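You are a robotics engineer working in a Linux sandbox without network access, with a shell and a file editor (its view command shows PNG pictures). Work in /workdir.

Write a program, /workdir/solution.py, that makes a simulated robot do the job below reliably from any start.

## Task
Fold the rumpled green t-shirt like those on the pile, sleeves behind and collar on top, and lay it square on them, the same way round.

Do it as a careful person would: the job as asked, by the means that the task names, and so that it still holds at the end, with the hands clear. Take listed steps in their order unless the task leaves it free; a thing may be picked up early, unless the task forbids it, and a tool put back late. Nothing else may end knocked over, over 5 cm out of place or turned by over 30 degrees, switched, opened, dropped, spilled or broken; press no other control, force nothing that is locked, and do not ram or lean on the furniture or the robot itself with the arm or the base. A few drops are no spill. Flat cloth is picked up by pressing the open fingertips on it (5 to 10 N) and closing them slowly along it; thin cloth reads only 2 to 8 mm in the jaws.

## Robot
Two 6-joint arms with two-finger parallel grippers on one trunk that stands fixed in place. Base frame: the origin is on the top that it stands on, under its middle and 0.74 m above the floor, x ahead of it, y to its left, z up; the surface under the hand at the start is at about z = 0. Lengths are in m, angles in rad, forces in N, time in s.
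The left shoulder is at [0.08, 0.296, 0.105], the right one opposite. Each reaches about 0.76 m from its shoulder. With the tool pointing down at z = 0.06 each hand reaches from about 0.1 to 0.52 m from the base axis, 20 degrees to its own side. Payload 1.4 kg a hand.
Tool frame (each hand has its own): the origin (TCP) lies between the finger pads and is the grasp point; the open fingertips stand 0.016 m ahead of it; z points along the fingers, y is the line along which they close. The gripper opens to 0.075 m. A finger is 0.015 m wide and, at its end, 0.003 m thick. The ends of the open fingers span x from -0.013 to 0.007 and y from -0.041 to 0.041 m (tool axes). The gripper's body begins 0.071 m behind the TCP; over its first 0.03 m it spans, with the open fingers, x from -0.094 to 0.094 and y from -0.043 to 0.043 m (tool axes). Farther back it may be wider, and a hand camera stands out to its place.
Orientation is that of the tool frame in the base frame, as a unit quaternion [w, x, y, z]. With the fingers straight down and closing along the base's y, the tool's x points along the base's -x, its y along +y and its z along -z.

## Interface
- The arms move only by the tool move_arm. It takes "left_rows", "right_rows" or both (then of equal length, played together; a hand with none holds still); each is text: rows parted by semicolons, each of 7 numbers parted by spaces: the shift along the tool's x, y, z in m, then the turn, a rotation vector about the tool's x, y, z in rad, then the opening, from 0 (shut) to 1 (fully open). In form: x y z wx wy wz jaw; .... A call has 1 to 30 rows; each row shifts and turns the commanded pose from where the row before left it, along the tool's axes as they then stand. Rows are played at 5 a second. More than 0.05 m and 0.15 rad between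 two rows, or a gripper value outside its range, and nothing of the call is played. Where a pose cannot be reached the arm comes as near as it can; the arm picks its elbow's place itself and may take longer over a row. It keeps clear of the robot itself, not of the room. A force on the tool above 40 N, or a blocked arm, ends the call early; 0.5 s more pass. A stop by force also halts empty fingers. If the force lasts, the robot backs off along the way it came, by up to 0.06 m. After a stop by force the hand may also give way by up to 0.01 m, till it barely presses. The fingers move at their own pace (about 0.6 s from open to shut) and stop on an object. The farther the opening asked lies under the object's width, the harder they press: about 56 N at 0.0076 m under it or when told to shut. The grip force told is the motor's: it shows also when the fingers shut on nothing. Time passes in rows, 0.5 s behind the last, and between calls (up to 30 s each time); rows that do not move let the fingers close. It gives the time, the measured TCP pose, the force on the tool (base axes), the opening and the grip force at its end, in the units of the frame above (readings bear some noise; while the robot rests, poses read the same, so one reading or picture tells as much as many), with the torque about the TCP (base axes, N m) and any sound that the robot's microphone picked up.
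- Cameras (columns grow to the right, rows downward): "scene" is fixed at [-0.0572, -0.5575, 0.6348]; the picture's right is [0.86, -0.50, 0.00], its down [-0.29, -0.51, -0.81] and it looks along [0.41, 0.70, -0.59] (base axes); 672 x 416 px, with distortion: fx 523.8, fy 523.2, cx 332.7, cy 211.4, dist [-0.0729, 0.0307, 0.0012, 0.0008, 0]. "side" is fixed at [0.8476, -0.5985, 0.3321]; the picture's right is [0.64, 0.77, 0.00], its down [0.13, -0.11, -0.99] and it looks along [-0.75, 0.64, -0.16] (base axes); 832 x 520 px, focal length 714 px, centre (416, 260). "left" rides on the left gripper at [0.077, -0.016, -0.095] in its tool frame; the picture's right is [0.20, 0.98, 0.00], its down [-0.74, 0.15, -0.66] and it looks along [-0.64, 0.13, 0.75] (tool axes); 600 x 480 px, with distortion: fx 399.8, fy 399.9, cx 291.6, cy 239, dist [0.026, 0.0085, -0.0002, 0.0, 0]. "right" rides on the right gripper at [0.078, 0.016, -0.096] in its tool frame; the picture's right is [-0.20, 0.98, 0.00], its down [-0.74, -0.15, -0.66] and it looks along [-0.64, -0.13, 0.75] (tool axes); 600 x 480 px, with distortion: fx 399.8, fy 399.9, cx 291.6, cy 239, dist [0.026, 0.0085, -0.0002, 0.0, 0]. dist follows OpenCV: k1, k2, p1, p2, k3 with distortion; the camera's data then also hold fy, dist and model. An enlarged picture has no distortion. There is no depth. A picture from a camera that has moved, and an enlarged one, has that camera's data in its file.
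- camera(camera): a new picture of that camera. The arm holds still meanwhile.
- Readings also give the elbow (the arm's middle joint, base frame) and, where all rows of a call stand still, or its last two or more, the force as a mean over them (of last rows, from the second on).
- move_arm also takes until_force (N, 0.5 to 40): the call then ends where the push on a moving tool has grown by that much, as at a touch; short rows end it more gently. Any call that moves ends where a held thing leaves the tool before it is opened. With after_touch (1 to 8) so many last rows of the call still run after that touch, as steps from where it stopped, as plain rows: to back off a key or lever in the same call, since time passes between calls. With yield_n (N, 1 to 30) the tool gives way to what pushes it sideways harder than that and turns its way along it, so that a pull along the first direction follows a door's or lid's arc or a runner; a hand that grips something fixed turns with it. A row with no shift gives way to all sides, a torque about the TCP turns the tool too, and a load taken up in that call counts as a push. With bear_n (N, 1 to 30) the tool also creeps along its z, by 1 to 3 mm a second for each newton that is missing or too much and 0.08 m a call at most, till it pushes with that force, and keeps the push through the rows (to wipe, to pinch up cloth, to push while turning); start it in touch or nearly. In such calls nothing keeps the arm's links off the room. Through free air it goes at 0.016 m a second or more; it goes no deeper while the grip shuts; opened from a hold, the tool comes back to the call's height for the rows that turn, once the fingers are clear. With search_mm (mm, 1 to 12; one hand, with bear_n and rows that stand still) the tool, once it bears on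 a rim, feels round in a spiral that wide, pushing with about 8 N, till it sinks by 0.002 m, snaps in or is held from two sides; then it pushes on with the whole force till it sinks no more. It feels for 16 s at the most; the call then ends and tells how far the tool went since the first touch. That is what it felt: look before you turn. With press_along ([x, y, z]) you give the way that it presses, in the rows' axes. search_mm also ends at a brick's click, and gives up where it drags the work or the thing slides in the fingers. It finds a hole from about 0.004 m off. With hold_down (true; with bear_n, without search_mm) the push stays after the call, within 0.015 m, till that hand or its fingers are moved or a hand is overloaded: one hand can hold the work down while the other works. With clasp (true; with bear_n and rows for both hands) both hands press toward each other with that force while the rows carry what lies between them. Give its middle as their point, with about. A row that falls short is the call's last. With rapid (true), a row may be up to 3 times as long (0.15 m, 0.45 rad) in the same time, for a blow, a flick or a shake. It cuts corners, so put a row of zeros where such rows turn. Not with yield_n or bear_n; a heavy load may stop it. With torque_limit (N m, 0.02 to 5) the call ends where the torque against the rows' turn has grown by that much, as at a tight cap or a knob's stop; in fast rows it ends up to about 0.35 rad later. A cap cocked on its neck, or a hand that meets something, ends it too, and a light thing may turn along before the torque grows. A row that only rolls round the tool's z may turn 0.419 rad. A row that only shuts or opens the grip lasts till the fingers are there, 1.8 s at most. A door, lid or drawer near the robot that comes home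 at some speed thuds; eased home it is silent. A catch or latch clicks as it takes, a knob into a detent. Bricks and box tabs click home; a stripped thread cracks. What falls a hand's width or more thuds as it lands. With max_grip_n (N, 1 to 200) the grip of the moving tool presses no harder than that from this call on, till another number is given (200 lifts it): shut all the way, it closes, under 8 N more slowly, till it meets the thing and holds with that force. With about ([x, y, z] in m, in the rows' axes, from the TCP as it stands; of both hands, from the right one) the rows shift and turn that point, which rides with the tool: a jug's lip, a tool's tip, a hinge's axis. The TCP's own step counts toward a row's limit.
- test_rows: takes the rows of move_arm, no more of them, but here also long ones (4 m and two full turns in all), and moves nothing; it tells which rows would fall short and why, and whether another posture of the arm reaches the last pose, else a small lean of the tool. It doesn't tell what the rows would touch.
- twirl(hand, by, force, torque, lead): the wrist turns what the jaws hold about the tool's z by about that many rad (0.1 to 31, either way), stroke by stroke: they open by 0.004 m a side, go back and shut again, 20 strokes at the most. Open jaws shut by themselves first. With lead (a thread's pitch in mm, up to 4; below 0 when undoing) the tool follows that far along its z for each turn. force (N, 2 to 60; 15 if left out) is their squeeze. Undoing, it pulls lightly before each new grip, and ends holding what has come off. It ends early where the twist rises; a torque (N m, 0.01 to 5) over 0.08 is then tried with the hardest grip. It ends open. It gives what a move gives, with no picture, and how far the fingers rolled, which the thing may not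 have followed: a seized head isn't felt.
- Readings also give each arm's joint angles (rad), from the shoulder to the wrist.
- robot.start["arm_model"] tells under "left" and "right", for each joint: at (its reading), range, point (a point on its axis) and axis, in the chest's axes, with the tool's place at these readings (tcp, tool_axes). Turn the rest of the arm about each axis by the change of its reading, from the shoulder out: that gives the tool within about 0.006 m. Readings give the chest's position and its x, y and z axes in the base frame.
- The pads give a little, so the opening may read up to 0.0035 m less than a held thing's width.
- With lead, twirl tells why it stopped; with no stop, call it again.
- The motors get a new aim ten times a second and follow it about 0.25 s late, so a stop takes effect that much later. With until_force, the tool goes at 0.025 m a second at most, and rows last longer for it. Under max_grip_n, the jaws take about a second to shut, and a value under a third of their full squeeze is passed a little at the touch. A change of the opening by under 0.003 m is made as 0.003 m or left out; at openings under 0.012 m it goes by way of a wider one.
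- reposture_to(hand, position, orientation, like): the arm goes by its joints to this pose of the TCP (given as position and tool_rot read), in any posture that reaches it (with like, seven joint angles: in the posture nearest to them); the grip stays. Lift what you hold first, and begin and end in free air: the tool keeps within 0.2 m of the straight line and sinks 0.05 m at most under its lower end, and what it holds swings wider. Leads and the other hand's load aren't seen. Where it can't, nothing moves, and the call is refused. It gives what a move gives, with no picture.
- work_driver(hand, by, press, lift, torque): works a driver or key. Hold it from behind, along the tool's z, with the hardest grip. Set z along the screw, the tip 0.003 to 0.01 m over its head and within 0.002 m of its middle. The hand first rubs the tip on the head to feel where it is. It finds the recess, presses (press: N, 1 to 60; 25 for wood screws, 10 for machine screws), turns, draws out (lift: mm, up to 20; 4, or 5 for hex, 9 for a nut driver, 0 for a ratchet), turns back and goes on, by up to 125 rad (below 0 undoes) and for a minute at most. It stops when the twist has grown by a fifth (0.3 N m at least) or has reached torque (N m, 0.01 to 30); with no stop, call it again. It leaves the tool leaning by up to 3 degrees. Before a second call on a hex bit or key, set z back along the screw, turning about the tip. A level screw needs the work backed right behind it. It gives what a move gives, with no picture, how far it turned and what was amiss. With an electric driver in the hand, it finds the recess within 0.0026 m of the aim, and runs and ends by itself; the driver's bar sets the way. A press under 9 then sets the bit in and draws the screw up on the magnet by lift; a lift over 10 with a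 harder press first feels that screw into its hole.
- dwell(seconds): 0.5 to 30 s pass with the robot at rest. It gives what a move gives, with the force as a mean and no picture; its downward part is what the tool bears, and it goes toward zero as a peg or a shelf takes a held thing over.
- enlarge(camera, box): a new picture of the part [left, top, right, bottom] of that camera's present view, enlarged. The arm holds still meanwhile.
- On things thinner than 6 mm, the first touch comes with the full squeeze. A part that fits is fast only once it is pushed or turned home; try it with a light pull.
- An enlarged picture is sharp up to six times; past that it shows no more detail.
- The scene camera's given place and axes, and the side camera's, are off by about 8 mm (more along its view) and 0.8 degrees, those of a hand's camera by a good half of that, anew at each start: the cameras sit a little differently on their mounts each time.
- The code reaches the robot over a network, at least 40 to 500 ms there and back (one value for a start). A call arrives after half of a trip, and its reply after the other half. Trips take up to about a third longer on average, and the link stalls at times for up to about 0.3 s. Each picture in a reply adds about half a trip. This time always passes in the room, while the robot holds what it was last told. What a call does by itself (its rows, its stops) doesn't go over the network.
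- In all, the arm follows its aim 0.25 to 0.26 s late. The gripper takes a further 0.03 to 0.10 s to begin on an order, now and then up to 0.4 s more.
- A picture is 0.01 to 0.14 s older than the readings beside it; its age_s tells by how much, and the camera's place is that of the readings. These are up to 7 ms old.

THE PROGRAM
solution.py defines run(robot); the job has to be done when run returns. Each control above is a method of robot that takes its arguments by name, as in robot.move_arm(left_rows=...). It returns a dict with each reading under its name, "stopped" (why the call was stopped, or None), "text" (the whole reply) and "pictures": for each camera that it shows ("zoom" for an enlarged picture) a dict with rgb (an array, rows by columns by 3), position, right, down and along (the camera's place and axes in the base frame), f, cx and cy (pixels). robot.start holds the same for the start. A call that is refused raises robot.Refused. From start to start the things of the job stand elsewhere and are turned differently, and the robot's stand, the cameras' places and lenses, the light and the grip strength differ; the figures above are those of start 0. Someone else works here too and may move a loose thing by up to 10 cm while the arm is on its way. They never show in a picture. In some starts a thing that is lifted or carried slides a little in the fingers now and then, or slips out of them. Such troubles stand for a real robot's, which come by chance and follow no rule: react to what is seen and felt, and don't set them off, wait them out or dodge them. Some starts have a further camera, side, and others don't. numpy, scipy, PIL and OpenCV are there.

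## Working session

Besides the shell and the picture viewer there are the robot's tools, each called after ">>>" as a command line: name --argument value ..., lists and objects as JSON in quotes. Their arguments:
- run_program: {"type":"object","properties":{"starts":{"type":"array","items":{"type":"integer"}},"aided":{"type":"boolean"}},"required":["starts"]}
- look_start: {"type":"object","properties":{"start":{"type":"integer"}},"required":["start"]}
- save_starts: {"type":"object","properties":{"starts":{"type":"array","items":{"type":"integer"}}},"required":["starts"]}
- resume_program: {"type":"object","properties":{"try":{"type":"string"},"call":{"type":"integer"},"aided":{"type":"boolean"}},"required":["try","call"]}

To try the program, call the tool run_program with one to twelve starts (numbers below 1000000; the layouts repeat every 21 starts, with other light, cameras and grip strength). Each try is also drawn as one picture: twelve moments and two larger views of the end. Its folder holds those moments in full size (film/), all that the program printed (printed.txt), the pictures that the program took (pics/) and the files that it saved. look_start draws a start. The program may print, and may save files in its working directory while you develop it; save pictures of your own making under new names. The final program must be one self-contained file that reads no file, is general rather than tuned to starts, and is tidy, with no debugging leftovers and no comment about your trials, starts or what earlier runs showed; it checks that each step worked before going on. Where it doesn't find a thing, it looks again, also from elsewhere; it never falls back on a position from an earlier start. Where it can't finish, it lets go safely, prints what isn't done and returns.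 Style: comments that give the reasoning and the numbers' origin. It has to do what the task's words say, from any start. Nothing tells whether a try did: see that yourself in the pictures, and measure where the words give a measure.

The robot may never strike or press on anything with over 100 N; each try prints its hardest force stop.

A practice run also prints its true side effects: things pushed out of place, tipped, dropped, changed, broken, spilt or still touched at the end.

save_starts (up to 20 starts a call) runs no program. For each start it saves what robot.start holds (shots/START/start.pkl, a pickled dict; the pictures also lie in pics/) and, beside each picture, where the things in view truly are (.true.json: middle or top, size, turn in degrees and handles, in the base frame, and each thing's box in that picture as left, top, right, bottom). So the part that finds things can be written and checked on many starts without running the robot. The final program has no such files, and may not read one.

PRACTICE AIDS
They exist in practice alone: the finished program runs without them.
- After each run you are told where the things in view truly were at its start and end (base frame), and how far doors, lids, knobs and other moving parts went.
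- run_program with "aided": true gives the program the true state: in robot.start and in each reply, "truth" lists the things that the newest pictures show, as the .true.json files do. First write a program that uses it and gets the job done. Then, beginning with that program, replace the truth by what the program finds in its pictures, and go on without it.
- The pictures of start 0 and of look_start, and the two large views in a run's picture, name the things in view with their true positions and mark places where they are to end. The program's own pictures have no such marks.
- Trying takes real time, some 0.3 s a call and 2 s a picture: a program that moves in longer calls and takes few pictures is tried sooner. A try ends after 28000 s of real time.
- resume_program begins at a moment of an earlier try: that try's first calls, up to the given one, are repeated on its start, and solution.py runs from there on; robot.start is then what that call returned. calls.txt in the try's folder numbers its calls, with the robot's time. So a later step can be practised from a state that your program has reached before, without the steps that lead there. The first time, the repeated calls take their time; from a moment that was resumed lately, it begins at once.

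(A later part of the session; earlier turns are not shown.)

```bash
cd /workdir && cat src/c_vision.py src/d_map.py src/dev.py
```

```text
# ---------------------------------------------------------------- seeing

CLOTH_Z = 0.003   # the outline of two flat layers of cloth lies about this high


def tint_of(rgb):
    """Green less red as a share of all light: shadows and exposure do not change it."""
    smooth = cv2.GaussianBlur(rgb.astype(np.float32), (0, 0), 0.8)
    return (smooth[..., 1] - smooth[..., 0]) / (smooth.sum(2) + 20)


def own_hand(pictures):
    """The pixels that are dark and not green in most of a hand's pictures: its open gripper."""
    votes = 0
    for picture in pictures:
        level = cv2.GaussianBlur(picture["rgb"].max(2), (0, 0), 1)
        votes += (level < 0.62 * np.percentile(level, 80)) & (tint_of(picture["rgb"]) < 0.03)
    parts = ndimage.label(ndimage.binary_opening(votes > 0.7 * len(pictures)))[0]
    return ndimage.binary_fill_holes(np.isin(parts, parts[-1][parts[-1] > 0]))


class View:
    """A hand camera's picture, sorted into green cloth, bare table and the rest."""

    def __init__(self, arm, readings, picture):
        self.arm, self.readings, self.rgb = arm, readings, picture["rgb"]
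        self.lens = np.array([[picture["f"], 0, picture["cx"]],
                              [0, picture.get("fy", picture["f"]), picture["cy"]], [0, 0, 1]])
        self.dist = np.array(picture.get("dist", np.zeros(5)), float)
        self.play = np.zeros(6)   # this posture's own turn and shift, from the joints' slack
        p, rot = arm.pose(readings)
        axes = np.array([picture["right"], picture["down"], picture["along"]]).T
        self.axes_on_tool = rot.T @ Rotation.from_matrix(axes).as_matrix()
        self.place_on_tool = rot.T @ (np.array(picture["position"]) - p)

        tint = tint_of(self.rgb)
        clearance = ndimage.distance_transform_edt(~arm.in_picture)
        self.clear = clearance > 4
        self.cloth = ndimage.binary_opening((tint > 0.03) & self.clear, iterations=2)
        self.cloth = ndimage.binary_fill_holes(self.cloth)   # the print belongs to the cloth
        self.table = ndimage.binary_opening((tint < -0.035) & self.clear) & ~self.cloth

        edge = self.cloth & ~ndimage.binary_erosion(self.cloth, border_value=1)
        edge &= (ndimage.distance_transform_edt(~self.table) < 4.5) & (clearance > 8)
        rows, cols = (a[::4] for a in np.nonzero(edge))
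        blur = cv2.GaussianBlur(self.cloth.astype(np.float32), (0, 0), 3)
        inward = np.stack([g[rows, cols] for g in np.gradient(blur)[::-1]], 1)
        inward /= np.linalg.norm(inward, axis=1, keepdims=True) + 1e-9
        pixels = np.c_[cols, rows].astype(float)
        self.edge_rays = self.rays(pixels)
        self.tangent_rays = self.rays(pixels + inward[:, ::-1] * [1, -1])

    def fingertip_miss(self, mount):
        """How many pixels the two fingertips are seen from where this mount would show them."""
        tips = vec([0.007, -0.039, TIP], [0.007, 0.039, TIP]) - self.place_on_tool
        rows, cols = np.nonzero(self.arm.in_picture)
        seen = []
        for u, v in self._pixels(tips @ self.axes_on_tool):
            near = np.hypot(cols - u, rows - v) < 60
            top = near & (rows < rows[near].min() + 4)
            seen.append([cols[top].mean(), rows[top].min()])
        shown = self._pixels((tips - mount[3:]) @ turn(mount[:3]) @ self.axes_on_tool)
        return (shown - seen).ravel()

    def _pixels(self, seen):
        depth = np.maximum(seen[..., 2], 1e-3)
        x, y = seen[..., 0] / depth, seen[..., 1] / depth
        k1, k2, p1, p2, k3 = self.dist
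        r2 = np.minimum(x * x + y * y, 2.0)
        scale = 1 + r2 * (k1 + r2 * (k2 + r2 * k3))
        x, y = (x * scale + 2 * p1 * x * y + p2 * (r2 + 2 * x * x),
                y * scale + p1 * (r2 + 2 * y * y) + 2 * p2 * x * y)
        return np.stack([x, y], -1) * np.diag(self.lens)[:2] + self.lens[:2, 2]

    def rays(self, pixels):
        if len(pixels) == 0:
            return np.zeros((0, 3))
        flat = cv2.undistortPoints(pixels[:, None], self.lens, self.dist)[:, 0]
        return np.c_[flat, np.ones(len(flat))]

    def camera(self):
        """The camera's true place and axes, as well as they are known."""
        p, rot = self.arm.pose(self.readings + self.arm.offset)
        p, rot = p + self.play[3:], turn(self.play[:3]) @ rot
        return (p + rot @ (self.place_on_tool + self.arm.mount[3:]),
                rot @ turn(self.arm.mount[:3]) @ self.axes_on_tool)

    def project(self, points):
        place, axes = self.camera()
        return self._pixels((points - place) @ axes)

    def outline(self, z=CLOTH_Z):
        """The cloth's edge cast on the level z: points and their unit normals."""
        place, axes = self.camera()
        cast = []
        for rays in (self.edge_rays, self.tangent_rays):
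            way = rays @ axes.T
            cast.append(place + way * (z - place[2]) / np.minimum(way[:, 2:], -1e-3))
        normals = np.cross(cast[1] - cast[0], UP)
        return cast[0], normals / (np.linalg.norm(normals, axis=1, keepdims=True) + 1e-12)


def pair_up(points, normals, others, other_normals, reach):
    """Indices of outline points that lie within reach of each other and face the same way."""
    if len(points) == 0 or len(others) == 0:
        return np.zeros(0, int), np.zeros(0, int)
    tree = cKDTree(np.c_[others, reach * other_normals])
    distance, nearest = tree.query(np.c_[points, reach * normals])
    near = np.flatnonzero(distance < reach)
    return near, nearest[near]


def calibrate(views):
    """Find the joints' offsets and the cameras' mounts that make all views' outlines agree.

    Returns for each view the share of its outline that other views confirm within 4 mm.
    """
    arms = list(dict.fromkeys(view.arm for view in views))
    first_play = 12 * len(arms)
    # What to expect: joints 2 degrees off, mounts 0.5 degrees and 3 mm, as the robot's
    # description has it; a posture's own slack is a fraction of that.
    spread = np.r_[np.tile([0.04] * 6 + [0.008] * 3 + [0.004] * 3, len(arms)),
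                   np.tile([0.008] * 3 + [0.002] * 3, len(views))]
    x = np.zeros(len(spread))
    for reach in np.r_[np.geomspace(0.08, 0.004, 14), 0.004, 0.004]:
        for i, arm in enumerate(arms):
            arm.offset, arm.mount = x[12 * i:12 * i + 6], x[12 * i + 6:12 * i + 12]
        outlines, slopes = [], []
        prior = np.diag(spread ** -2)
        for k, view in enumerate(views):
            own = slice(first_play + 6 * k, first_play + 6 * k + 6)
            view.play = x[own]
            tcp, rot, joints, hinges = view.arm.chain(view.readings + view.arm.offset)
            place = view.camera()[0]
            # How the camera turns and shifts with each unknown.
            motion = np.zeros((6, len(x)))
            i = 12 * arms.index(view.arm)
            motion[:, i:i + 6] = np.r_[hinges.T, np.cross(hinges, place - joints).T]
            motion[:3, i + 6:i + 9] = motion[3:, i + 9:i + 12] = rot
            motion[:, own] = np.eye(6)
            motion[3:, own][:, :3] = np.cross(np.eye(3), place - tcp).T
            # The fingertips themselves are only some millimetres off.
            tip = np.zeros((3, len(x)))
            tip[:, i:i + 6] = np.cross(hinges, tcp - joints).T
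            prior += tip.T @ tip / (0.008 ** 2 * len(views))
            points, normals = view.outline()
            ray = points - place
            # A ray's foot slides along the ray to stay on the table.
            felt = normals - UP * ((normals * ray).sum(1) / ray[:, 2])[:, None]
            outlines.append((points, normals))
            slopes.append(np.c_[np.cross(ray, felt), felt] @ motion)
        normal, gradient = prior, prior @ x
        for i, arm in enumerate(arms):
            view = next(view for view in views if view.arm is arm)
            miss = view.fingertip_miss(arm.mount)
            slope = np.zeros((4, len(x)))
            for k, nudge in enumerate(1e-4 * np.eye(6)):
                slope[:, 12 * i + 6 + k] = (view.fingertip_miss(arm.mount + nudge) - miss) / 1e-4
            normal += slope.T @ slope / 2 ** 2   # a tip is found to 2 pixels
            gradient += slope.T @ miss / 2 ** 2
        confirmed = [np.zeros(len(points), bool) for points, _ in outlines]
        for a, b in zip(*np.triu_indices(len(views), 1)):
            i, j = pair_up(*outlines[a], *outlines[b], reach)
            miss = ((outlines[a][0][i] - outlines[b][0][j]) * outlines[b][1][j]).sum(1)
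            # Neighbouring points err alike, so each counts for little.
            weight = 0.3 / len(views) / ((reach / 4) ** 2 + miss ** 2)
            slope = slopes[a][i] - slopes[b][j]
            normal += slope.T @ (slope * weight[:, None])
            gradient += slope.T @ (miss * weight)
            confirmed[a][i] = confirmed[b][j] = True
        x = x - np.linalg.solve(normal, gradient)
    return np.array([c.mean() if len(c) else 0.0 for c in confirmed])


CELL = 0.002                  # the map's grain
MAP_X, MAP_Y = (-0.06, 0.80), (-0.72, 0.52)   # all that the arms reach


class Map:
    """Views merged on the level z, as seen from straight above."""

    def __init__(self, views, z=CLOTH_Z):
        x, y = np.meshgrid(np.arange(*MAP_X, CELL), np.arange(*MAP_Y, CELL), indexing="ij")
        self.points = np.stack([x, y, np.full_like(x, z)], -1)
        cloth, table = np.zeros((2, *x.shape), bool)
        colour, weights = np.zeros((*x.shape, 3)), np.zeros(x.shape)
        for view in views:
            pixels = view.project(self.points).astype(np.float32)
            layers = np.dstack([view.cloth, view.table, view.clear]).astype(np.float32)
            layers = cv2.remap(layers, pixels, None, cv2.INTER_LINEAR) > 0.5
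            cloth |= layers[..., 0]
            table |= layers[..., 1]
            # The steepest view of a spot shows it best.
            ray = self.points - view.camera()[0]
            weight = layers[..., 2] * (ray[..., 2] ** 2 / (ray ** 2).sum(-1)) ** 8
            colour += cv2.remap(view.rgb, pixels, None, cv2.INTER_LINEAR) * weight[..., None]
            weights += weight
        self.rgb = (colour / (weights[..., None] + 1e-30)).astype(np.uint8)
        self.table = table
        # What stands up hides the table behind it from one view, but not from another.
        self.cloth = ndimage.binary_fill_holes(ndimage.binary_opening(cloth & ~table, iterations=2))

    def pieces(self):
        """The masks of the pieces of cloth over 100 cm2, the largest first."""
        labels, count = ndimage.label(self.cloth)
        masks = [labels == k for k in 1 + np.argsort(-np.bincount(labels.ravel())[1:])[:4]]
        return [m for m in masks if m.sum() * CELL ** 2 > 0.01]

    def contour(self, mask):
        """The mask's outline as complex numbers, anticlockwise, one every CELL."""
        found = cv2.findContours(mask.astype(np.uint8), cv2.RETR_EXTERNAL, cv2.CHAIN_APPROX_NONE)
        cols, rows = max(found[0], key=len)[:, 0].T
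        line = ndimage.gaussian_filter1d(self.points[rows, cols, :2], 1.5, axis=0, mode="wrap")
        line = line @ [1, 1j]
        if (np.conj(line) * np.roll(line, -1)).imag.sum() < 0:
            line = line[::-1]
        return evenly(np.r_[line, line[0]])


def evenly(line):
    length = np.r_[0, np.cumsum(np.abs(np.diff(line)))]
    return np.interp(np.arange(0, length[-1], CELL), length, line)


class Frame:
    """A place and a heading on the table; frame(s, t) lies s ahead of it and t to its left."""

    def __init__(self, origin, yaw):
        self.origin, self.yaw = vec(origin[0], origin[1], 0), yaw

    def __call__(self, s, t=0.0, z=0.0):
        return self.origin + s * along(self.yaw) + t * along(self.yaw + 90) + z * UP

    def local(self, points):
        return (points - self.origin) @ turn(np.radians(self.yaw) * UP)


def match(contour, corners, accept=lambda frame: True):
    """Where a stretch of the contour runs most like the line through corners [(s, t), ...].

    Returns the frame of those corners and the mean miss.
    """
    shape = evenly(np.array(corners) @ [1, 1j])
    stretches = contour[(np.arange(len(contour))[:, None] + np.arange(len(shape))) % len(contour)]
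    centred = stretches - stretches.mean(1, keepdims=True)
    spin = np.exp(1j * np.angle(centred @ np.conj(shape - shape.mean())))
    miss = np.abs(centred - spin[:, None] * (shape - shape.mean())).mean(1)
    for k in np.argsort(miss):
        origin = stretches[k].mean() - spin[k] * shape.mean()
        frame = Frame((origin.real, origin.imag), np.degrees(np.angle(spin[k])))
        if accept(frame):
            return frame, miss[k]
    return None, np.inf


# ---- development only
import time, pickle, glob, json
say=print; _LOG=[]
def log(*a):
    if not _LOG: _LOG.append(open('log.txt','w'))
    say(*a,file=_LOG[0],flush=True)
class Spy:
    def __init__(s,r):
        s.r=r; s.start=r.start; s.n=0; s.Refused=r.Refused; s.truth=None; s.tl=''; s.seen=set()
    def __getattr__(s,name):
        def f(**kw):
            t=time.time(); L=getattr(s.r,name)(**kw); s.n+=1
            if 'clock' in L:
                hs=[h for h in HANDS if h+'_rows' in kw]; n=kw[hs[0]+'_rows'].count(';')+1 if hs else 0
                o={k:v for k,v in kw.items() if 'rows' not in k and k!='press_along'}
                log(f"[{s.n}] {time.time()-t:.0f}s t={L['clock']} n={n} {o or ''} {(L['stopped'] or '')[:90]}",*[f"| {h[0]} {(s.H.pose(h)[0]*1e3).round().astype(int) if 0 else (true_tip(s.H,L,h)*1e3).round().astype(int)} F{np.round(L[h+'_wrist_force']).astype(int)} g{L[h+'_finger_gap']*1e3:.1f}/{L[h+'_grasp_force']:.0f}" for h in hs])
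                for l in L['text'].split('\n'):
                    if not l.startswith(('left_','right_','chest','clock','stopped')) and 'joints allow' not in l and 'so far' not in l: log('     >>',l[:250])
                e=np.array(L['left_elbow'])
                if e[1]-e[0]>0.45: log('     !! left elbow',e)
            if 'truth' in L:
                T=L['truth']; T=T['things'] if isinstance(T,dict) else T
                for th in T:
                    if th['name']=='green t-shirt': s.truth=th; s.tl=f"c {(np.array(th['corners'])*1e3).round().astype(int).tolist()} own {(np.array(th['own_corners'])*1e3).round().astype(int).tolist()} neck {(np.array(th['neck'])*1e3).round().astype(int).tolist()} open {th['lies_open']} top {th['top_z']}"
            return L
        return f
def true_tip(H,L,h):
    p,R=H.arms[h].pose(np.array(L[h+'_joint angles'])[Arm.MOVING]+H.arms[h].offset); return p+TIP*R[:,2]
def snap(H,cams,tag):
    for c in cams.split():
        if c=='side' and 'side' not in H.robot.start.get('pictures',{}): continue
        p=H.robot.camera(camera=c)['pictures'][c]; cv2.imwrite(f'p_{H.robot.n:03d}_{c}_{tag}.jpg',p['rgb'][...,::-1])
    log('   ',tag,H.robot.tl)
def draw(H,m,tag,marks=(),lines=()):
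    im=np.ascontiguousarray(m.rgb[...,::-1]); k=2; im=cv2.resize(im,None,fx=k,fy=k,interpolation=cv2.INTER_CUBIC)
    px=lambda p:(int(((p[1]-MAP_Y[0])/CELL+0.5)*k),int(((p[0]-MAP_X[0])/CELL+0.5)*k))
    for x in np.arange(0,0.8,0.1):
        for y in np.arange(-0.7,0.51,0.1): cv2.circle(im,px((x,y)),1,(255,255,0),-1)
    for p in marks: cv2.circle(im,px(p),4,(0,0,255),-1)
    for l in lines: cv2.polylines(im,[np.array([px(p) for p in l])],False,(0,255,255),1,cv2.LINE_AA)
    cv2.imwrite(f'm_{H.robot.n:03d}_{tag}.jpg',im[::-1,::-1]); log('   ',tag,H.robot.tl)
def which_start(robot):
    p=robot.start['pictures']['scene']['position']
    for f in glob.glob('/workdir/shots/*/pics/000_scene.json'):
        if np.abs(np.array(json.load(open(f))['position'])-p).max()<1e-3: return int(f.split('/')[3])
    return -1

def save_state(J,**kw):
    H=J.hands; kw={k:(('F',v.origin,v.yaw) if isinstance(v,Frame) else v) for k,v in kw.items()}
    pickle.dump(dict(arms={h:a.__dict__ for h,a in H.arms.items()},aimed=H.aimed,jaw=H.jaw,now={k:v for k,v in H.now.items() if k not in('pictures','truth')},kw=kw),open(f'state_{H.robot.n}.pkl','wb')); say('state',H.robot.n)
def load_state(robot,f):
    D=pickle.load(open(f,'rb')); robot=Spy(robot); robot.start=pickle.load(open('/workdir/shots/2/start.pkl','rb')); J=Job(robot); H=robot.H=J.hands
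    for h in HANDS: H.arms[h].__dict__.update(D['arms'][h])
    H.aimed,H.jaw,H.now=D['aimed'],D['jaw'],D['now']
    return J,{k:(Frame(*v[1:]) if isinstance(v,tuple) and isinstance(v[0],str) else v) for k,v in D['kw'].items()}
def resume_state(robot):
    """find the saved state that fits robot.start (a hand picture or readings) and the variant for it"""
    best=None
    for f in glob.glob('/workdir/runs/*/state_*.pkl'):
        n=pickle.load(open(f,'rb'))['now']
        if 'left_position' in robot.start: d=sum(np.abs(np.array(n[h+'_position'])-robot.start[h+'_position']).sum() for h in HANDS)
        else:
            h,p=next(iter(robot.start['pictures'].items())); w,x,y,z=n[h+'_tool_rot']
            d=np.linalg.norm(np.array(n[h+'_position'])+Rotation.from_quat([x,y,z,w]).apply([.0775,-.016*SIDE[h],-.0955])-p['position'])
        if best is None or d<best[0]: best=(d,f)
    J,kw=load_state(robot,best[1]); key=best[1].split('/')[3]
    V=json.load(open('/workdir/variants.json')); v={**V.get('all',{}),**V.get(key,{})}
    say(key,round(best[0],4),v)
    return J,kw,v
```

```bash
cd /workdir && cat src/e_job.py src/f_steps.py
```

```text
# ---------------------------------------------------------------- the job

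PARK = vec(-0.3, -0.6, 1.6, 1.4, 1.4, 0.6)
HIGH = vec(0.22, -0.4, 1.42, 1.44, 0.85, 1.95)
NEAR = vec(0.1, -0.8, 1.75, 1.44, 0.8, 1.9)
FAR = vec(0.35, -0.1, 1.15, 1.44, 0.95, 1.9)
ACROSS = vec(1.2, 0.1, 1.25, 1.44, 2.3, -1.95)
SLANT = vec(0.8, -0.4, 1.76, 1.45, 1.2, 0.6)
LOW_VIEWS = [((0.3, 0.17, 0.135), -90, 0), ((0.22, 0.05, 0.135), -10, 0), ((0.33, 0.1, 0.09), -100, 10)]
HALF = [(0, 0), (-0.009, 0.007), (-0.040, 0.0975), (-0.097, 0.203), (-0.186, 0.154), (-0.175, 0.118)]
OTHER = {"left": "right", "right": "left"}


def overhead(arm, point):
    """The posture that holds the camera 0.4 m above a point, with a free view straight down."""
    out = (point - arm.foot)[:2]
    aside = np.arcsin(min(0.128 / np.linalg.norm(out), 0.8))
    shoulder = np.arcsin(np.clip((np.linalg.norm(out) * np.cos(aside) - 0.34) / 0.264, -0.7, 0.6))
    return vec(np.radians(heading(out)) * arm.axes[0, 2] - aside, shoulder, 1.31 - shoulder, 1.45, 1.15, 1.95)


def rectangle(points):
    """The least rectangle round the points: its frame, with the length ahead, and its size."""
    centre, size, angle = cv2.minAreaRect(points[:, :2].astype(np.float32))
    return Frame(centre, angle + 90 * (size[1] > size[0])), max(size), min(size)


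class Job:
    def __init__(self, robot):
        self.hands = Hands(robot)
        self.close = {}

    def survey(self):
        H = self.hands
        shots = {h: [] for h in HANDS}
        H.swing({h: PARK for h in HANDS})
        for h in HANDS:
            for posture in (NEAR, HIGH, SLANT, ACROSS):
                H.swing({h: posture})
                shots[h].append(H.picture(h))
            for (x, y, z), yaw, lean in LOW_VIEWS:
                H.swing_to({h: (vec(x, SIDE[h] * y, z), tool(SIDE[h] * yaw, lean, SIDE[h] * yaw))})
                shots[h].append(H.picture(h))
            H.swing({h: PARK})
            H.arms[h].in_picture = own_hand([picture for _, picture in shots[h]])
        views = [View(H.arms[h], *shot) for h in HANDS for shot in shots[h]]
        confirmed = calibrate(views)
        log("confirmed", confirmed.round(2), [np.degrees(a.offset).round(1) for a in H.arms.values()])
        return views

    def look(self, left=(NEAR, FAR), right=(NEAR, FAR)):
        H = self.hands
        H.jaw = {h: 1.0 for h in HANDS}
        views = []
        for h, postures in (("right", right), ("left", left)):
            for k, posture in enumerate(postures):
                H.swing({h: posture, OTHER[h]: PARK} if k == 0 else {h: posture})
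                views.append(H.view(h))
        return views

    def pinch(self, grips, opening, force=8, exact=False, least=0.0012):
        """grips: {hand: (point, axes)}"""
        H = self.hands
        todo = dict(grips)
        for attempt in range(3):
            H.jaw.update({h: opening / FULL_GAP for h in todo})
            above = {h: (p + 0.018 * UP, axes) for h, (p, axes) in todo.items()}
            H.move(above)
            H.settle(above)
            for h, (p, axes) in todo.items():
                H.press(h, force + 3 * attempt)
                miss = (H.pose(h)[0] - p) * [1, 1, 0]
                if exact and np.linalg.norm(miss) > 0.007:
                    log('   again', h, (miss * 1e3).round())
                    H.move({h: (H.pose(h)[0] + 0.03 * UP, axes)})
                    H.move({h: (above[h][0] - miss, axes)})
                    H.press(h, force + 3 * attempt)
            log('   pinch miss', {h: ((H.pose(h)[0] - grips[h][0]) * 1e3).round() for h in todo}, 'tilt', [np.degrees(H.pose(h)[1][2, 1]).round(1) for h in todo])
            H.jaw.update({h: 0 for h in todo})
            try:
                H.stand(todo, **self.close)
            except Trouble:
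                H.stand(todo)
            todo = {h: grips[h] for h in todo if H.gap(h) < least}
            if not todo:
                break
            say('retry', {h: H.gap(h) for h in todo})
            H.grip(todo, opening / FULL_GAP * 0.6)
            H.move({h: (H.pose(h)[0] + 0.04 * UP, H.pose(h)[1]) for h in todo})
        return {h: (H.gap(h), H.now[h + '_grasp_force']) for h in grips}

    def find_pile(self, guess):
        H = self.hands
        H.jaw = {h: 1.0 for h in HANDS}
        for _ in range(2):
            H.swing({"right": overhead(H.arms["right"], guess), "left": PARK})
            m = Map([H.view("right")], 0.038)
            piece = min(m.pieces(), key=lambda p: np.linalg.norm(m.points[p].mean(0) - guess))
            frame, length, width = rectangle(m.points[piece])
            off = np.linalg.norm((frame.origin - guess)[:2])
            guess = frame.origin
            if off < 0.025:
                break
        inner = ndimage.binary_erosion(piece, iterations=4)
        light = m.rgb[..., 0].astype(float)
        printed = inner & (light > 1.8 * np.median(light[inner]))
        if frame.local(m.points[printed])[:, 0].mean() > 0:
            frame.yaw += 180
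        frame.yaw = wrap(frame.yaw)
        log('pile', frame.origin, frame.yaw, length, width, off)
        draw(H, m, 'pile', [frame(0.1)], [[frame(a * length / 2, b * width / 2) for a, b in ((1, 1), (1, -1), (-1, -1), (-1, 1), (1, 1))]])
        return frame, length, width

def upr(H,h,tip,yaw,lean=0): return tip, tool(yaw,lean,heading(tip-H.arms[h].foot))

def shoulders(m):
    shirt = m.pieces()[0]; c = m.contour(shirt); mid = m.points[shirt].mean(0)
    L, el = match(c, HALF)
    R, er = match(c, [(s, -t) for s, t in HALF[::-1]])
    log('shoulders', L.origin, L.yaw, el, R.origin, R.yaw, er)
    return L, R
def half_point(F, side, t):
    u = t - 0.050
    s = np.interp(u, [p[1] for p in HALF[:4]], [p[0] for p in HALF[:4]])
    return F(s - 0.022, side * (u - 0.010))
def hang_lay(J, L, R, t=0.14, opening=0.03, extra=0.0, psi=78):
    H = J.hands
    G = {'left': half_point(L, 1, t), 'right': half_point(R, -1, t)}
    a = heading(G['left'] - G['right']) - 90
    grips = {h: level(H, h, G[h], a - SIDE[h] * 45, 15) for h in HANDS}
    H.swing_to({h: (p + 0.09 * UP, ax) for h, (p, ax) in grips.items()})
    g = J.pinch(grips, opening)
    hw = t - 0.012 + extra
    def W(x, y, z, a, rel=45):
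        return {h: upr(H, h, vec(x, y, z) + SIDE[h] * hw * along(a + 90), np.clip(a - SIDE[h] * rel, -90, 120 if h == 'right' else 5), 15) for h in HANDS}
    m = ((G['left'] + G['right']) / 2 + vec(0.33, 0, 0)) / 2
    H.move({h: (G[h] + 0.08 * UP, grips[h][1]) for h in HANDS}, W(m[0], m[1], 0.28, a / 2), W(0.36, -0.03, 0.46, 20), pace=0.045)
    st = vec(0.275, -0.175, 0); d = along(psi)
    H.move(W(0.32, -0.13, 0.45, 55), W(*st[:2], 0.44, psi), W(*st[:2], 0.40, psi), pace=0.03)
    H.move(*[W(*(st + d * 0.38 * f)[:2], 0.40 - 0.385 * f, psi) for f in (0.25, 0.5, 0.75, 1)], pace=0.035)
    H.grip(HANDS, 0.5)
    H.move({h: upr(H, h, H.pose(h)[0] + 0.09 * UP - (h == 'right') * 0.03 * along(50), psi - SIDE[h] * 45, 15) for h in HANDS})
    return g
def flat_frame(m):
    c = m.contour(m.pieces()[0])
    F, e = match(c, [(0.16, .16), (0, .16), (0, -.16), (0.16, -.16)], lambda f: abs(wrap(f.yaw - 76)) < 40)
    P = F.local(np.c_[c.real, c.imag, 0 * c.real])
    top = P[np.abs(P[:, 1] - 0.094) < 0.004, 0].max()
    log('flat', F.origin, F.yaw, e, top)
    return F, top
def zdrape(J, F, top, zrev=0.2, pull=0.018, w=0.03, S=Frame((0.365, 0.03), 86), lean=38, stretch=0.004):
    H = J.hands
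    G = {'left': F(top - 0.016, 0.094), 'right': F(0.016, 0.094)}
    span = np.linalg.norm(G['left'] - G['right']) + stretch
    yaw = {'left': -180, 'right': 0}
    grips = {h: (G[h], tool(F.yaw + yaw[h])) for h in HANDS}
    H.swing_to({h: (p + 0.10 * UP, ax) for h, (p, ax) in grips.items()})
    g = J.pinch(grips, w)
    def W(t, z, pit):
        return {h: (S(SIDE[h] * span / 2, t, z), tool(S.yaw + yaw[h], pit, S.yaw - 90)) for h in HANDS}
    tp = 0.345; t0 = -0.094 + (tp - zrev)
    H.move({h: (G[h] + 0.05 * UP, grips[h][1]) for h in HANDS}, W(t0, 0.2, 20), W(t0 - 0.01, 0.38, 50), W(t0, 0.37, 50), pace=0.04)
    te = 0.094 - w / 2 + pull
    H.move(W(t0, tp, 45), W(-0.094, zrev, 25), pace=0.02)
    H.move(W((te - 0.094) / 2, zrev * 0.6, 25), W(te, 0.012, lean), pace=0.02)
    H.grip(HANDS, 0.25)
    back = {h: (H.pose(h)[0] - 0.035 * H.pose(h)[1][:, 2], H.pose(h)[1]) for h in HANDS}
    H.move(back, {h: (p + vec(0.03, 0, 0.09), tool(S.yaw + yaw[h], 10, S.yaw - 90)) for h, (p, _) in back.items()}, pace=0.025)
    return g
def strip_frame(m):
    c = m.contour(m.pieces()[0]); P = np.c_[c.real, c.imag, 0 * c.real]
    F, L, W = rectangle(P)
    if np.sin(np.radians(F.yaw)) < 0: F.yaw += 180
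    F.yaw = wrap(F.yaw); Q = F.local(P)
    prof = [(Q[np.abs(Q[:, 0] - s) < 0.005, 1].min(), Q[np.abs(Q[:, 0] - s) < 0.005, 1].max()) for s in np.linspace(-0.17, 0.17, 7)]
    say('strip', round(L, 3), round(W, 3), round(F.yaw), [round((b - a) * 1e3) for a, b in prof])
    return Frame(F(L / 2, np.mean(prof[3])), F.yaw), prof[3][1] - prof[3][0]
```

```bash
cd /workdir && cat src/h_pile.py src/x22.py; cat src/x21.py; cat variants.json
```

```text
WORK = Frame((0.425, -0.2), 64)
PILE_TOP = 0.042
def piece_at(m, point):
    return min(m.pieces(), key=lambda p: np.linalg.norm((m.points[p].mean(0) - point)[:2]))
def edge_points(m, piece):
    c = m.contour(piece); return np.c_[c.real, c.imag, 0 * c.real]
def lift_off(H, hands=HANDS, by=0.035):
    H.move({h: (H.pose(h)[0] + by * UP, H.pose(h)[1]) for h in hands})
def level(H, h, tip, yaw, lean):
    """A pose with both fingertips equally high: it leans only about the closing line."""
    outward = np.sign(along(yaw) @ (tip - H.arms[h].foot))
    for more in range(40):
        axes = tool(yaw, lean + outward * more, yaw)
        if np.allclose(H.arms[h].within_reach(tip, axes), axes):
            break
    return tip, axes
HALVED = Frame((0.335, 0.003), 70)
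def halve(J, F, s=0.202, t=0.132, w=0.03, S=HALVED, hi=(0.215, 0.215), mid=(0.14, 0.18), pit=38):
    H = J.hands
    grips = {'left': level(H, 'left', F(s, t), F.yaw - 96, 22), 'right': level(H, 'right', F(s, -t), F.yaw - 76, 8)}
    H.swing_to({h: (p + 0.10 * UP, ax) for h, (p, ax) in grips.items()})
    g = J.pinch(grips, w, exact=True)
    def W(s, z, pit, ll=16):
        tilt = turn(np.radians(pit) * along(S.yaw - 90))
        return {'left': (S(s, t + 0.003, z), tilt @ tool(S.yaw - 90, ll, S.yaw - 90)), 'right': (S(s, -t - 0.003, z), tilt @ tool(S.yaw - 90, -1, S.yaw - 90))}
    lift_off(H)
    H.move(W(0.10, 0.15, 15), W(*hi, pit), pace=0.03)
    snap(H, 'scene', 'hang')
    H.move(W(*mid, pit), W(0.008, 0.016, 28, 10), pace=0.022)
    H.grip(HANDS, 0.25)
    back = {h: (H.pose(h)[0] - 0.03 * H.pose(h)[1][:, 2], H.pose(h)[1]) for h in HANDS}
    H.move(back, W(0.02, 0.12, 10, 10), pace=0.025)
    return g
def halved_frame(m, guess=HALVED):
    """the middle of the fold, toward the collar; the length at the pinch line"""
    piece = piece_at(m, guess(0.1)); c = m.contour(piece); P = edge_points(m, piece)
    F, e = match(c, [(0.03, .158), (0, .158), (0, -.158), (0.03, -.158)], lambda f: abs(wrap(f.yaw - guess.yaw)) < 30 and np.linalg.norm(f.origin - guess.origin) < 0.08)
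    Q = F.local(P); low = Q[(Q[:, 0] < 0.03) & (np.abs(Q[:, 1]) < 0.13)]
    k, b = np.polyfit(low[:, 1], low[:, 0], 1); F = Frame(F(b), F.yaw - np.degrees(k)); Q = F.local(P)
    side = Q[(Q[:, 0] > 0.015) & (Q[:, 0] < 0.035), 1]; a, b = np.median(side[side > 0]), np.median(side[side < 0])
    F = Frame(F(0, (a + b) / 2), F.yaw); Q = F.local(P)
    top = [Q[np.abs(Q[:, 1] - t) < 0.004, 0].max().round(3) for t in (0.099, 0.052, 0, -0.052, -0.099)]
    say('halved', F.origin.round(3), round(F.yaw), round(e, 4), 'w', round(a - b, 3), top)
    return F, top[0]
def slide(J, P, goal, z=PILE_TOP, force=8):
    H = J.hands; h = 'right'; foot = H.arms[h].foot; spin = wrap(goal.yaw - P.yaw)
    yaw = (heading(P.origin - foot) + heading(goal.origin - foot) - spin) / 2
    far = min(np.linalg.norm(P.origin - foot), np.linalg.norm(goal.origin - foot))
    T = lambda z: {h: (P(0, 0, z), tool(yaw, np.interp(far, [0.27, 0.36], [0, 18]), yaw))}
    H.jaw[h] = 1.0
    H.swing_to(T(z + 0.09)); H.move(T(z + 0.02)); H.settle(T(z + 0.02)); H.press(h, force)
    p0, R0 = H.pose(h); arm = H.arms[h]
    grab = P.local(p0); over = 1 + 0.008 / max(np.linalg.norm(goal.origin - P.origin), 0.05)
    n = min(30, 3 + int(np.linalg.norm(goal.origin - P.origin) / 0.014)); q = H.joints(h); last = arm.pose(q - arm.offset); rows = []; R = H.aimed[h]
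    for f in np.linspace(0, over, n + 1)[1:]:
        G = Frame(P.origin + f * (goal.origin - P.origin), P.yaw + min(f, 1) * spin)
        q = arm.solve(G(*grab), turn(np.radians(min(f, 1) * spin) * UP) @ R0, q); new = arm.pose(q - arm.offset)
        step = rotvec(last[1].T @ new[1]); rows.append([*((new[0] - last[0]) @ R), *step, 1.0]); R = R @ turn(step); last = new
    down = [float(x) for x in -UP @ H.aimed[h]]; H.aimed[h] = R
    H.call({h: rows}, bear_n=force, press_along=down)
    log('slid', (H.pose(h)[0] - goal(*grab)).round(3))
    back = (P.origin - goal.origin); back *= 0.012 / np.linalg.norm(back)
    H.move({h: (H.pose(h)[0] + 0.09 * UP + back, H.pose(h)[1])})
def wrap_sides(J, F, top, P, w=0.06, tp=0.099, zrev=0.185, mid=(-0.02, 0.16), te=0.078, lean=42, force=8):
    H = J.hands
    at = {'left': max(top - 0.024, 0.184), 'right': 0.022}; yaw = {'left': -180, 'right': 0}
    skew = {'left': 0, 'right': 14}
    grips = {h: level(H, h, F(at[h], tp, 0.003), F.yaw + yaw[h] + skew[h], 17 - 6 * SIDE[h]) for h in HANDS}
    H.swing_to({h: (p + 0.10 * UP, ax) for h, (p, ax) in grips.items()})
    g = J.pinch(grips, w, force, exact=True)
    s = {h: F.local(H.pose(h)[0])[0] - (top + 0.012) / 2 + SIDE[h] * 0.002 for h in HANDS}
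    def W(G, t, z, pit):
        return {h: (G(s[h], t, PILE_TOP + z), turn(np.radians(pit) * along(G.yaw + 180)) @ tool(G.yaw + yaw[h] + skew[h], 16, G.yaw + yaw[h] + skew[h])) for h in HANDS}
    lift_off(H)
    G = Frame((0.35, 0.08), (F.yaw + P.yaw) / 2 + 5); zt = 0.335
    t0 = -0.094 + (zt - zrev)
    H.move(W(G, 0.03, 0.12, 20), W(G, 0, zt + 0.01, 50), W(P, t0 + 0.02, zt + 0.025, 55), W(P, t0, zt + 0.02, 55), pace=0.03)
    snap(H, 'scene side', 'over')
    H.move(W(P, t0, zt, 52), W(P, -0.094, zrev, 35), pace=0.02)
    snap(H, 'scene', 'rev')
    H.move(W(P, *mid, 30), W(P, 0.04, 0.08, 35), W(P, te, 0.022, lean), pace=0.018)
    snap(H, 'left right', 'laid')
    H.grip(HANDS, 0.3)
    back = {h: (H.pose(h)[0] - 0.045 * H.pose(h)[1][:, 2], H.pose(h)[1]) for h in HANDS}
    H.move(back, W(P, 0.09, 0.15, 22), pace=0.025)
    return g
def inspect(J, P, tag='end', z=0.052):
    H = J.hands; H.jaw['right'] = 1.0; vs = []
    out = along(heading(P.origin - H.arms['right'].foot))
    for d in (0.06 * out + 0.04 * np.cross(UP, out), 0.01 * out - 0.03 * np.cross(UP, out)):
        H.swing({'right': overhead(H.arms['right'], P.origin + d), 'left': PARK}); vs.append(H.view('right'))
    if vs[0]:
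        cv2.imwrite(f'p_{H.robot.n:03d}_raw{tag}.jpg', vs[0].rgb[..., ::-1])
        draw(H, Map(vs, z), tag, [], [[P(a * .1145, b * .0945) for a, b in ((1, 1), (1, -1), (-1, -1), (-1, 1), (1, 1))]])
def piles(robot):
    L = robot.camera(camera='scene'); T = L['truth']; T = T['things'] if isinstance(T, dict) else T
    return [(t['centre'], t['yaw']) for t in T if t['name'].startswith('folded')]
def run(robot):
    robot = Spy(robot); J = Job(robot); H = robot.H = J.hands; k = which_start(robot)
    V = json.load(open('/workdir/variants.json')); v = {**V.get('all', {}), **V.get(str(k), {})}; say(v); J.close = v.pop('close', {}); vh = v.pop('halve', {})
    try:
        views = J.survey(); m = Map(views)
        L, R = shoulders(m)
        guess = m.points[m.pieces()[1]].mean(0)
        H.swing({'right': PARK})
        g = hang_lay(J, L, R, extra=0.003)
        m = Map(J.look()); F, top = flat_frame(m); draw(H, m, 'flat')
        say(g, robot.tl[-22:]); save_state(J, F=F, top=top, guess=guess)
        g = halve(J, F, **vh); say(g, robot.tl[-22:])
        home, _, _ = J.find_pile(guess)
        slide(J, home, WORK)
        P, _, _ = J.find_pile(WORK.origin)
        if abs(P.yaw - WORK.yaw) > 6 or np.linalg.norm(P.origin - WORK.origin) > 0.018:
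            say('first', P.origin.round(3), round(P.yaw)); slide(J, P, WORK); P, _, _ = J.find_pile(WORK.origin)
        say('pile', P.origin.round(3), round(P.yaw), piles(robot))
        m = Map(J.look(right=(NEAR,)), 0.006); F, top = halved_frame(m); draw(H, m, 'half', [F(top - .024, .099), F(.024, .099)], [[F(0), F(.25)]])
        save_state(J, F=F, top=top, P=P, home=home)
        g = wrap_sides(J, F, top, P, **v); say(g)
        inspect(J, P); snap(H, 'scene side', 'end'); say(robot.tl)
        H.swing({'right': PARK})
        slide(J, P, home, 0.07); inspect(J, home, 'homeend')
    except Exception as e: say('TROUBLE', repr(e)); snap(H, 'scene', 'trouble')
def piles(robot):
    L = robot.camera(camera='scene'); T = L['truth']; T = T['things'] if isinstance(T, dict) else T
    return [(t['centre'], t['yaw'], t['tilt']) for t in T if t['name'].startswith('folded')]
def run(robot):
    robot = Spy(robot); J = Job(robot); H = robot.H = J.hands; k = which_start(robot)
    views = J.survey(); m = Map(views)
    pc = m.pieces()[1]; P, _, _ = J.find_pile(m.points[pc].mean(0)); say(P.origin, P.yaw, piles(robot))
    h = 'right'; foot = H.arms[h].foot
    def T(p, yaw, lean=0): return {h: (p, tool(yaw, lean, yaw))}
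    try:
        az = heading(P.origin - foot); lean = 20 if P.yaw > 20 else 0
        H.swing_to(T(P(0, 0, 0.14), az, lean)); H.move(T(P(0, 0, 0.06), az, lean)); H.press(h, 8)
        p = H.pose(h)[0]; R = H.aimed[h]; rows = []
        d = along(P.yaw + 85) * 0.01; w = np.radians(2) * UP
        for i in range(10):
            rows.append([*(d @ R), *(w @ R), 1.0]); R = turn(w) @ R
        H.call({h: rows}, bear_n=8, press_along=[float(x) for x in -UP @ H.aimed[h]]); H.aimed[h] = R
        say('top', (H.pose(h)[0] - p).round(3), piles(robot))
        H.move({h: (H.pose(h)[0] + 0.08 * UP, H.pose(h)[1])})
        Q, _, _ = J.find_pile(P(0, 0.1)); say(Q.origin, Q.yaw)
        H.swing_to(T(Q(0, 0.135, 0.12), Q.yaw - 90, 20)); H.move(T(Q(0, 0.135, 0.01), Q.yaw - 90, 20)); H.settle(T(Q(0, 0.135, 0.01), Q.yaw - 90, 20))
        H.move(T(Q(0, 0.097, 0.01), Q.yaw - 90, 20), T(P(0, 0.097, 0.01), P.yaw - 90, 20), pace=0.012); snap(H, 'scene side right', 'push')
        say('side', piles(robot))
        H.move(T(P(0, 0.125, 0.015), P.yaw - 90, 20), T(P(0, 0.13, 0.12), P.yaw - 90, 20))
        Q, _, _ = J.find_pile(P(0, 0)); say(Q.origin, Q.yaw)
        if k in (3, 4):
            H.swing_to(T(Q(0, -0.135, 0.12), Q.yaw - 90)); H.move(T(Q(0, -0.135, 0.01), Q.yaw - 90)); H.settle(T(Q(0, -0.135, 0.01), Q.yaw - 90))
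            H.move(T(Q(0, -0.01, 0.01), Q.yaw - 90), pace=0.012); snap(H, 'scene side right', 'push'); say('pull', piles(robot))
            H.move(T(Q(0, -0.04, 0.015), P.yaw - 90), T(Q(0, -0.04, 0.12), P.yaw - 90))
    except Exception as e: say('TROUBLE', repr(e)); snap(H, 'scene', 'trouble')
{"all":{"w":0.06,"zrev":0.185,"close":{"max_grip_n":25}},
"0":{},
"1":{"zrev":0.205,"halve":{"hi":[0.215,0.2],"mid":[0.14,0.165]}},
"5":{"zrev":0.165,"halve":{"hi":[0.23,0.23],"mid":[0.14,0.19]}},
"12":{"w":0.07,"halve":{"s":0.195,"hi":[0.2,0.195],"mid":[0.14,0.165]}},
"7":{"w":0.05,"halve":{"s":0.21,"hi":[0.23,0.225],"mid":[0.14,0.19]}},
"8":{"zrev":0.205,"w":0.07},
"4":{"halve":{"hi":[0.215,0.2],"mid":[0.12,0.165]}},
"10":{"halve":{"hi":[0.23,0.215],"mid":[0.12,0.18]}},
"3":{"zrev":0.205},
"13":{"halve":{"pit":50}}}
```

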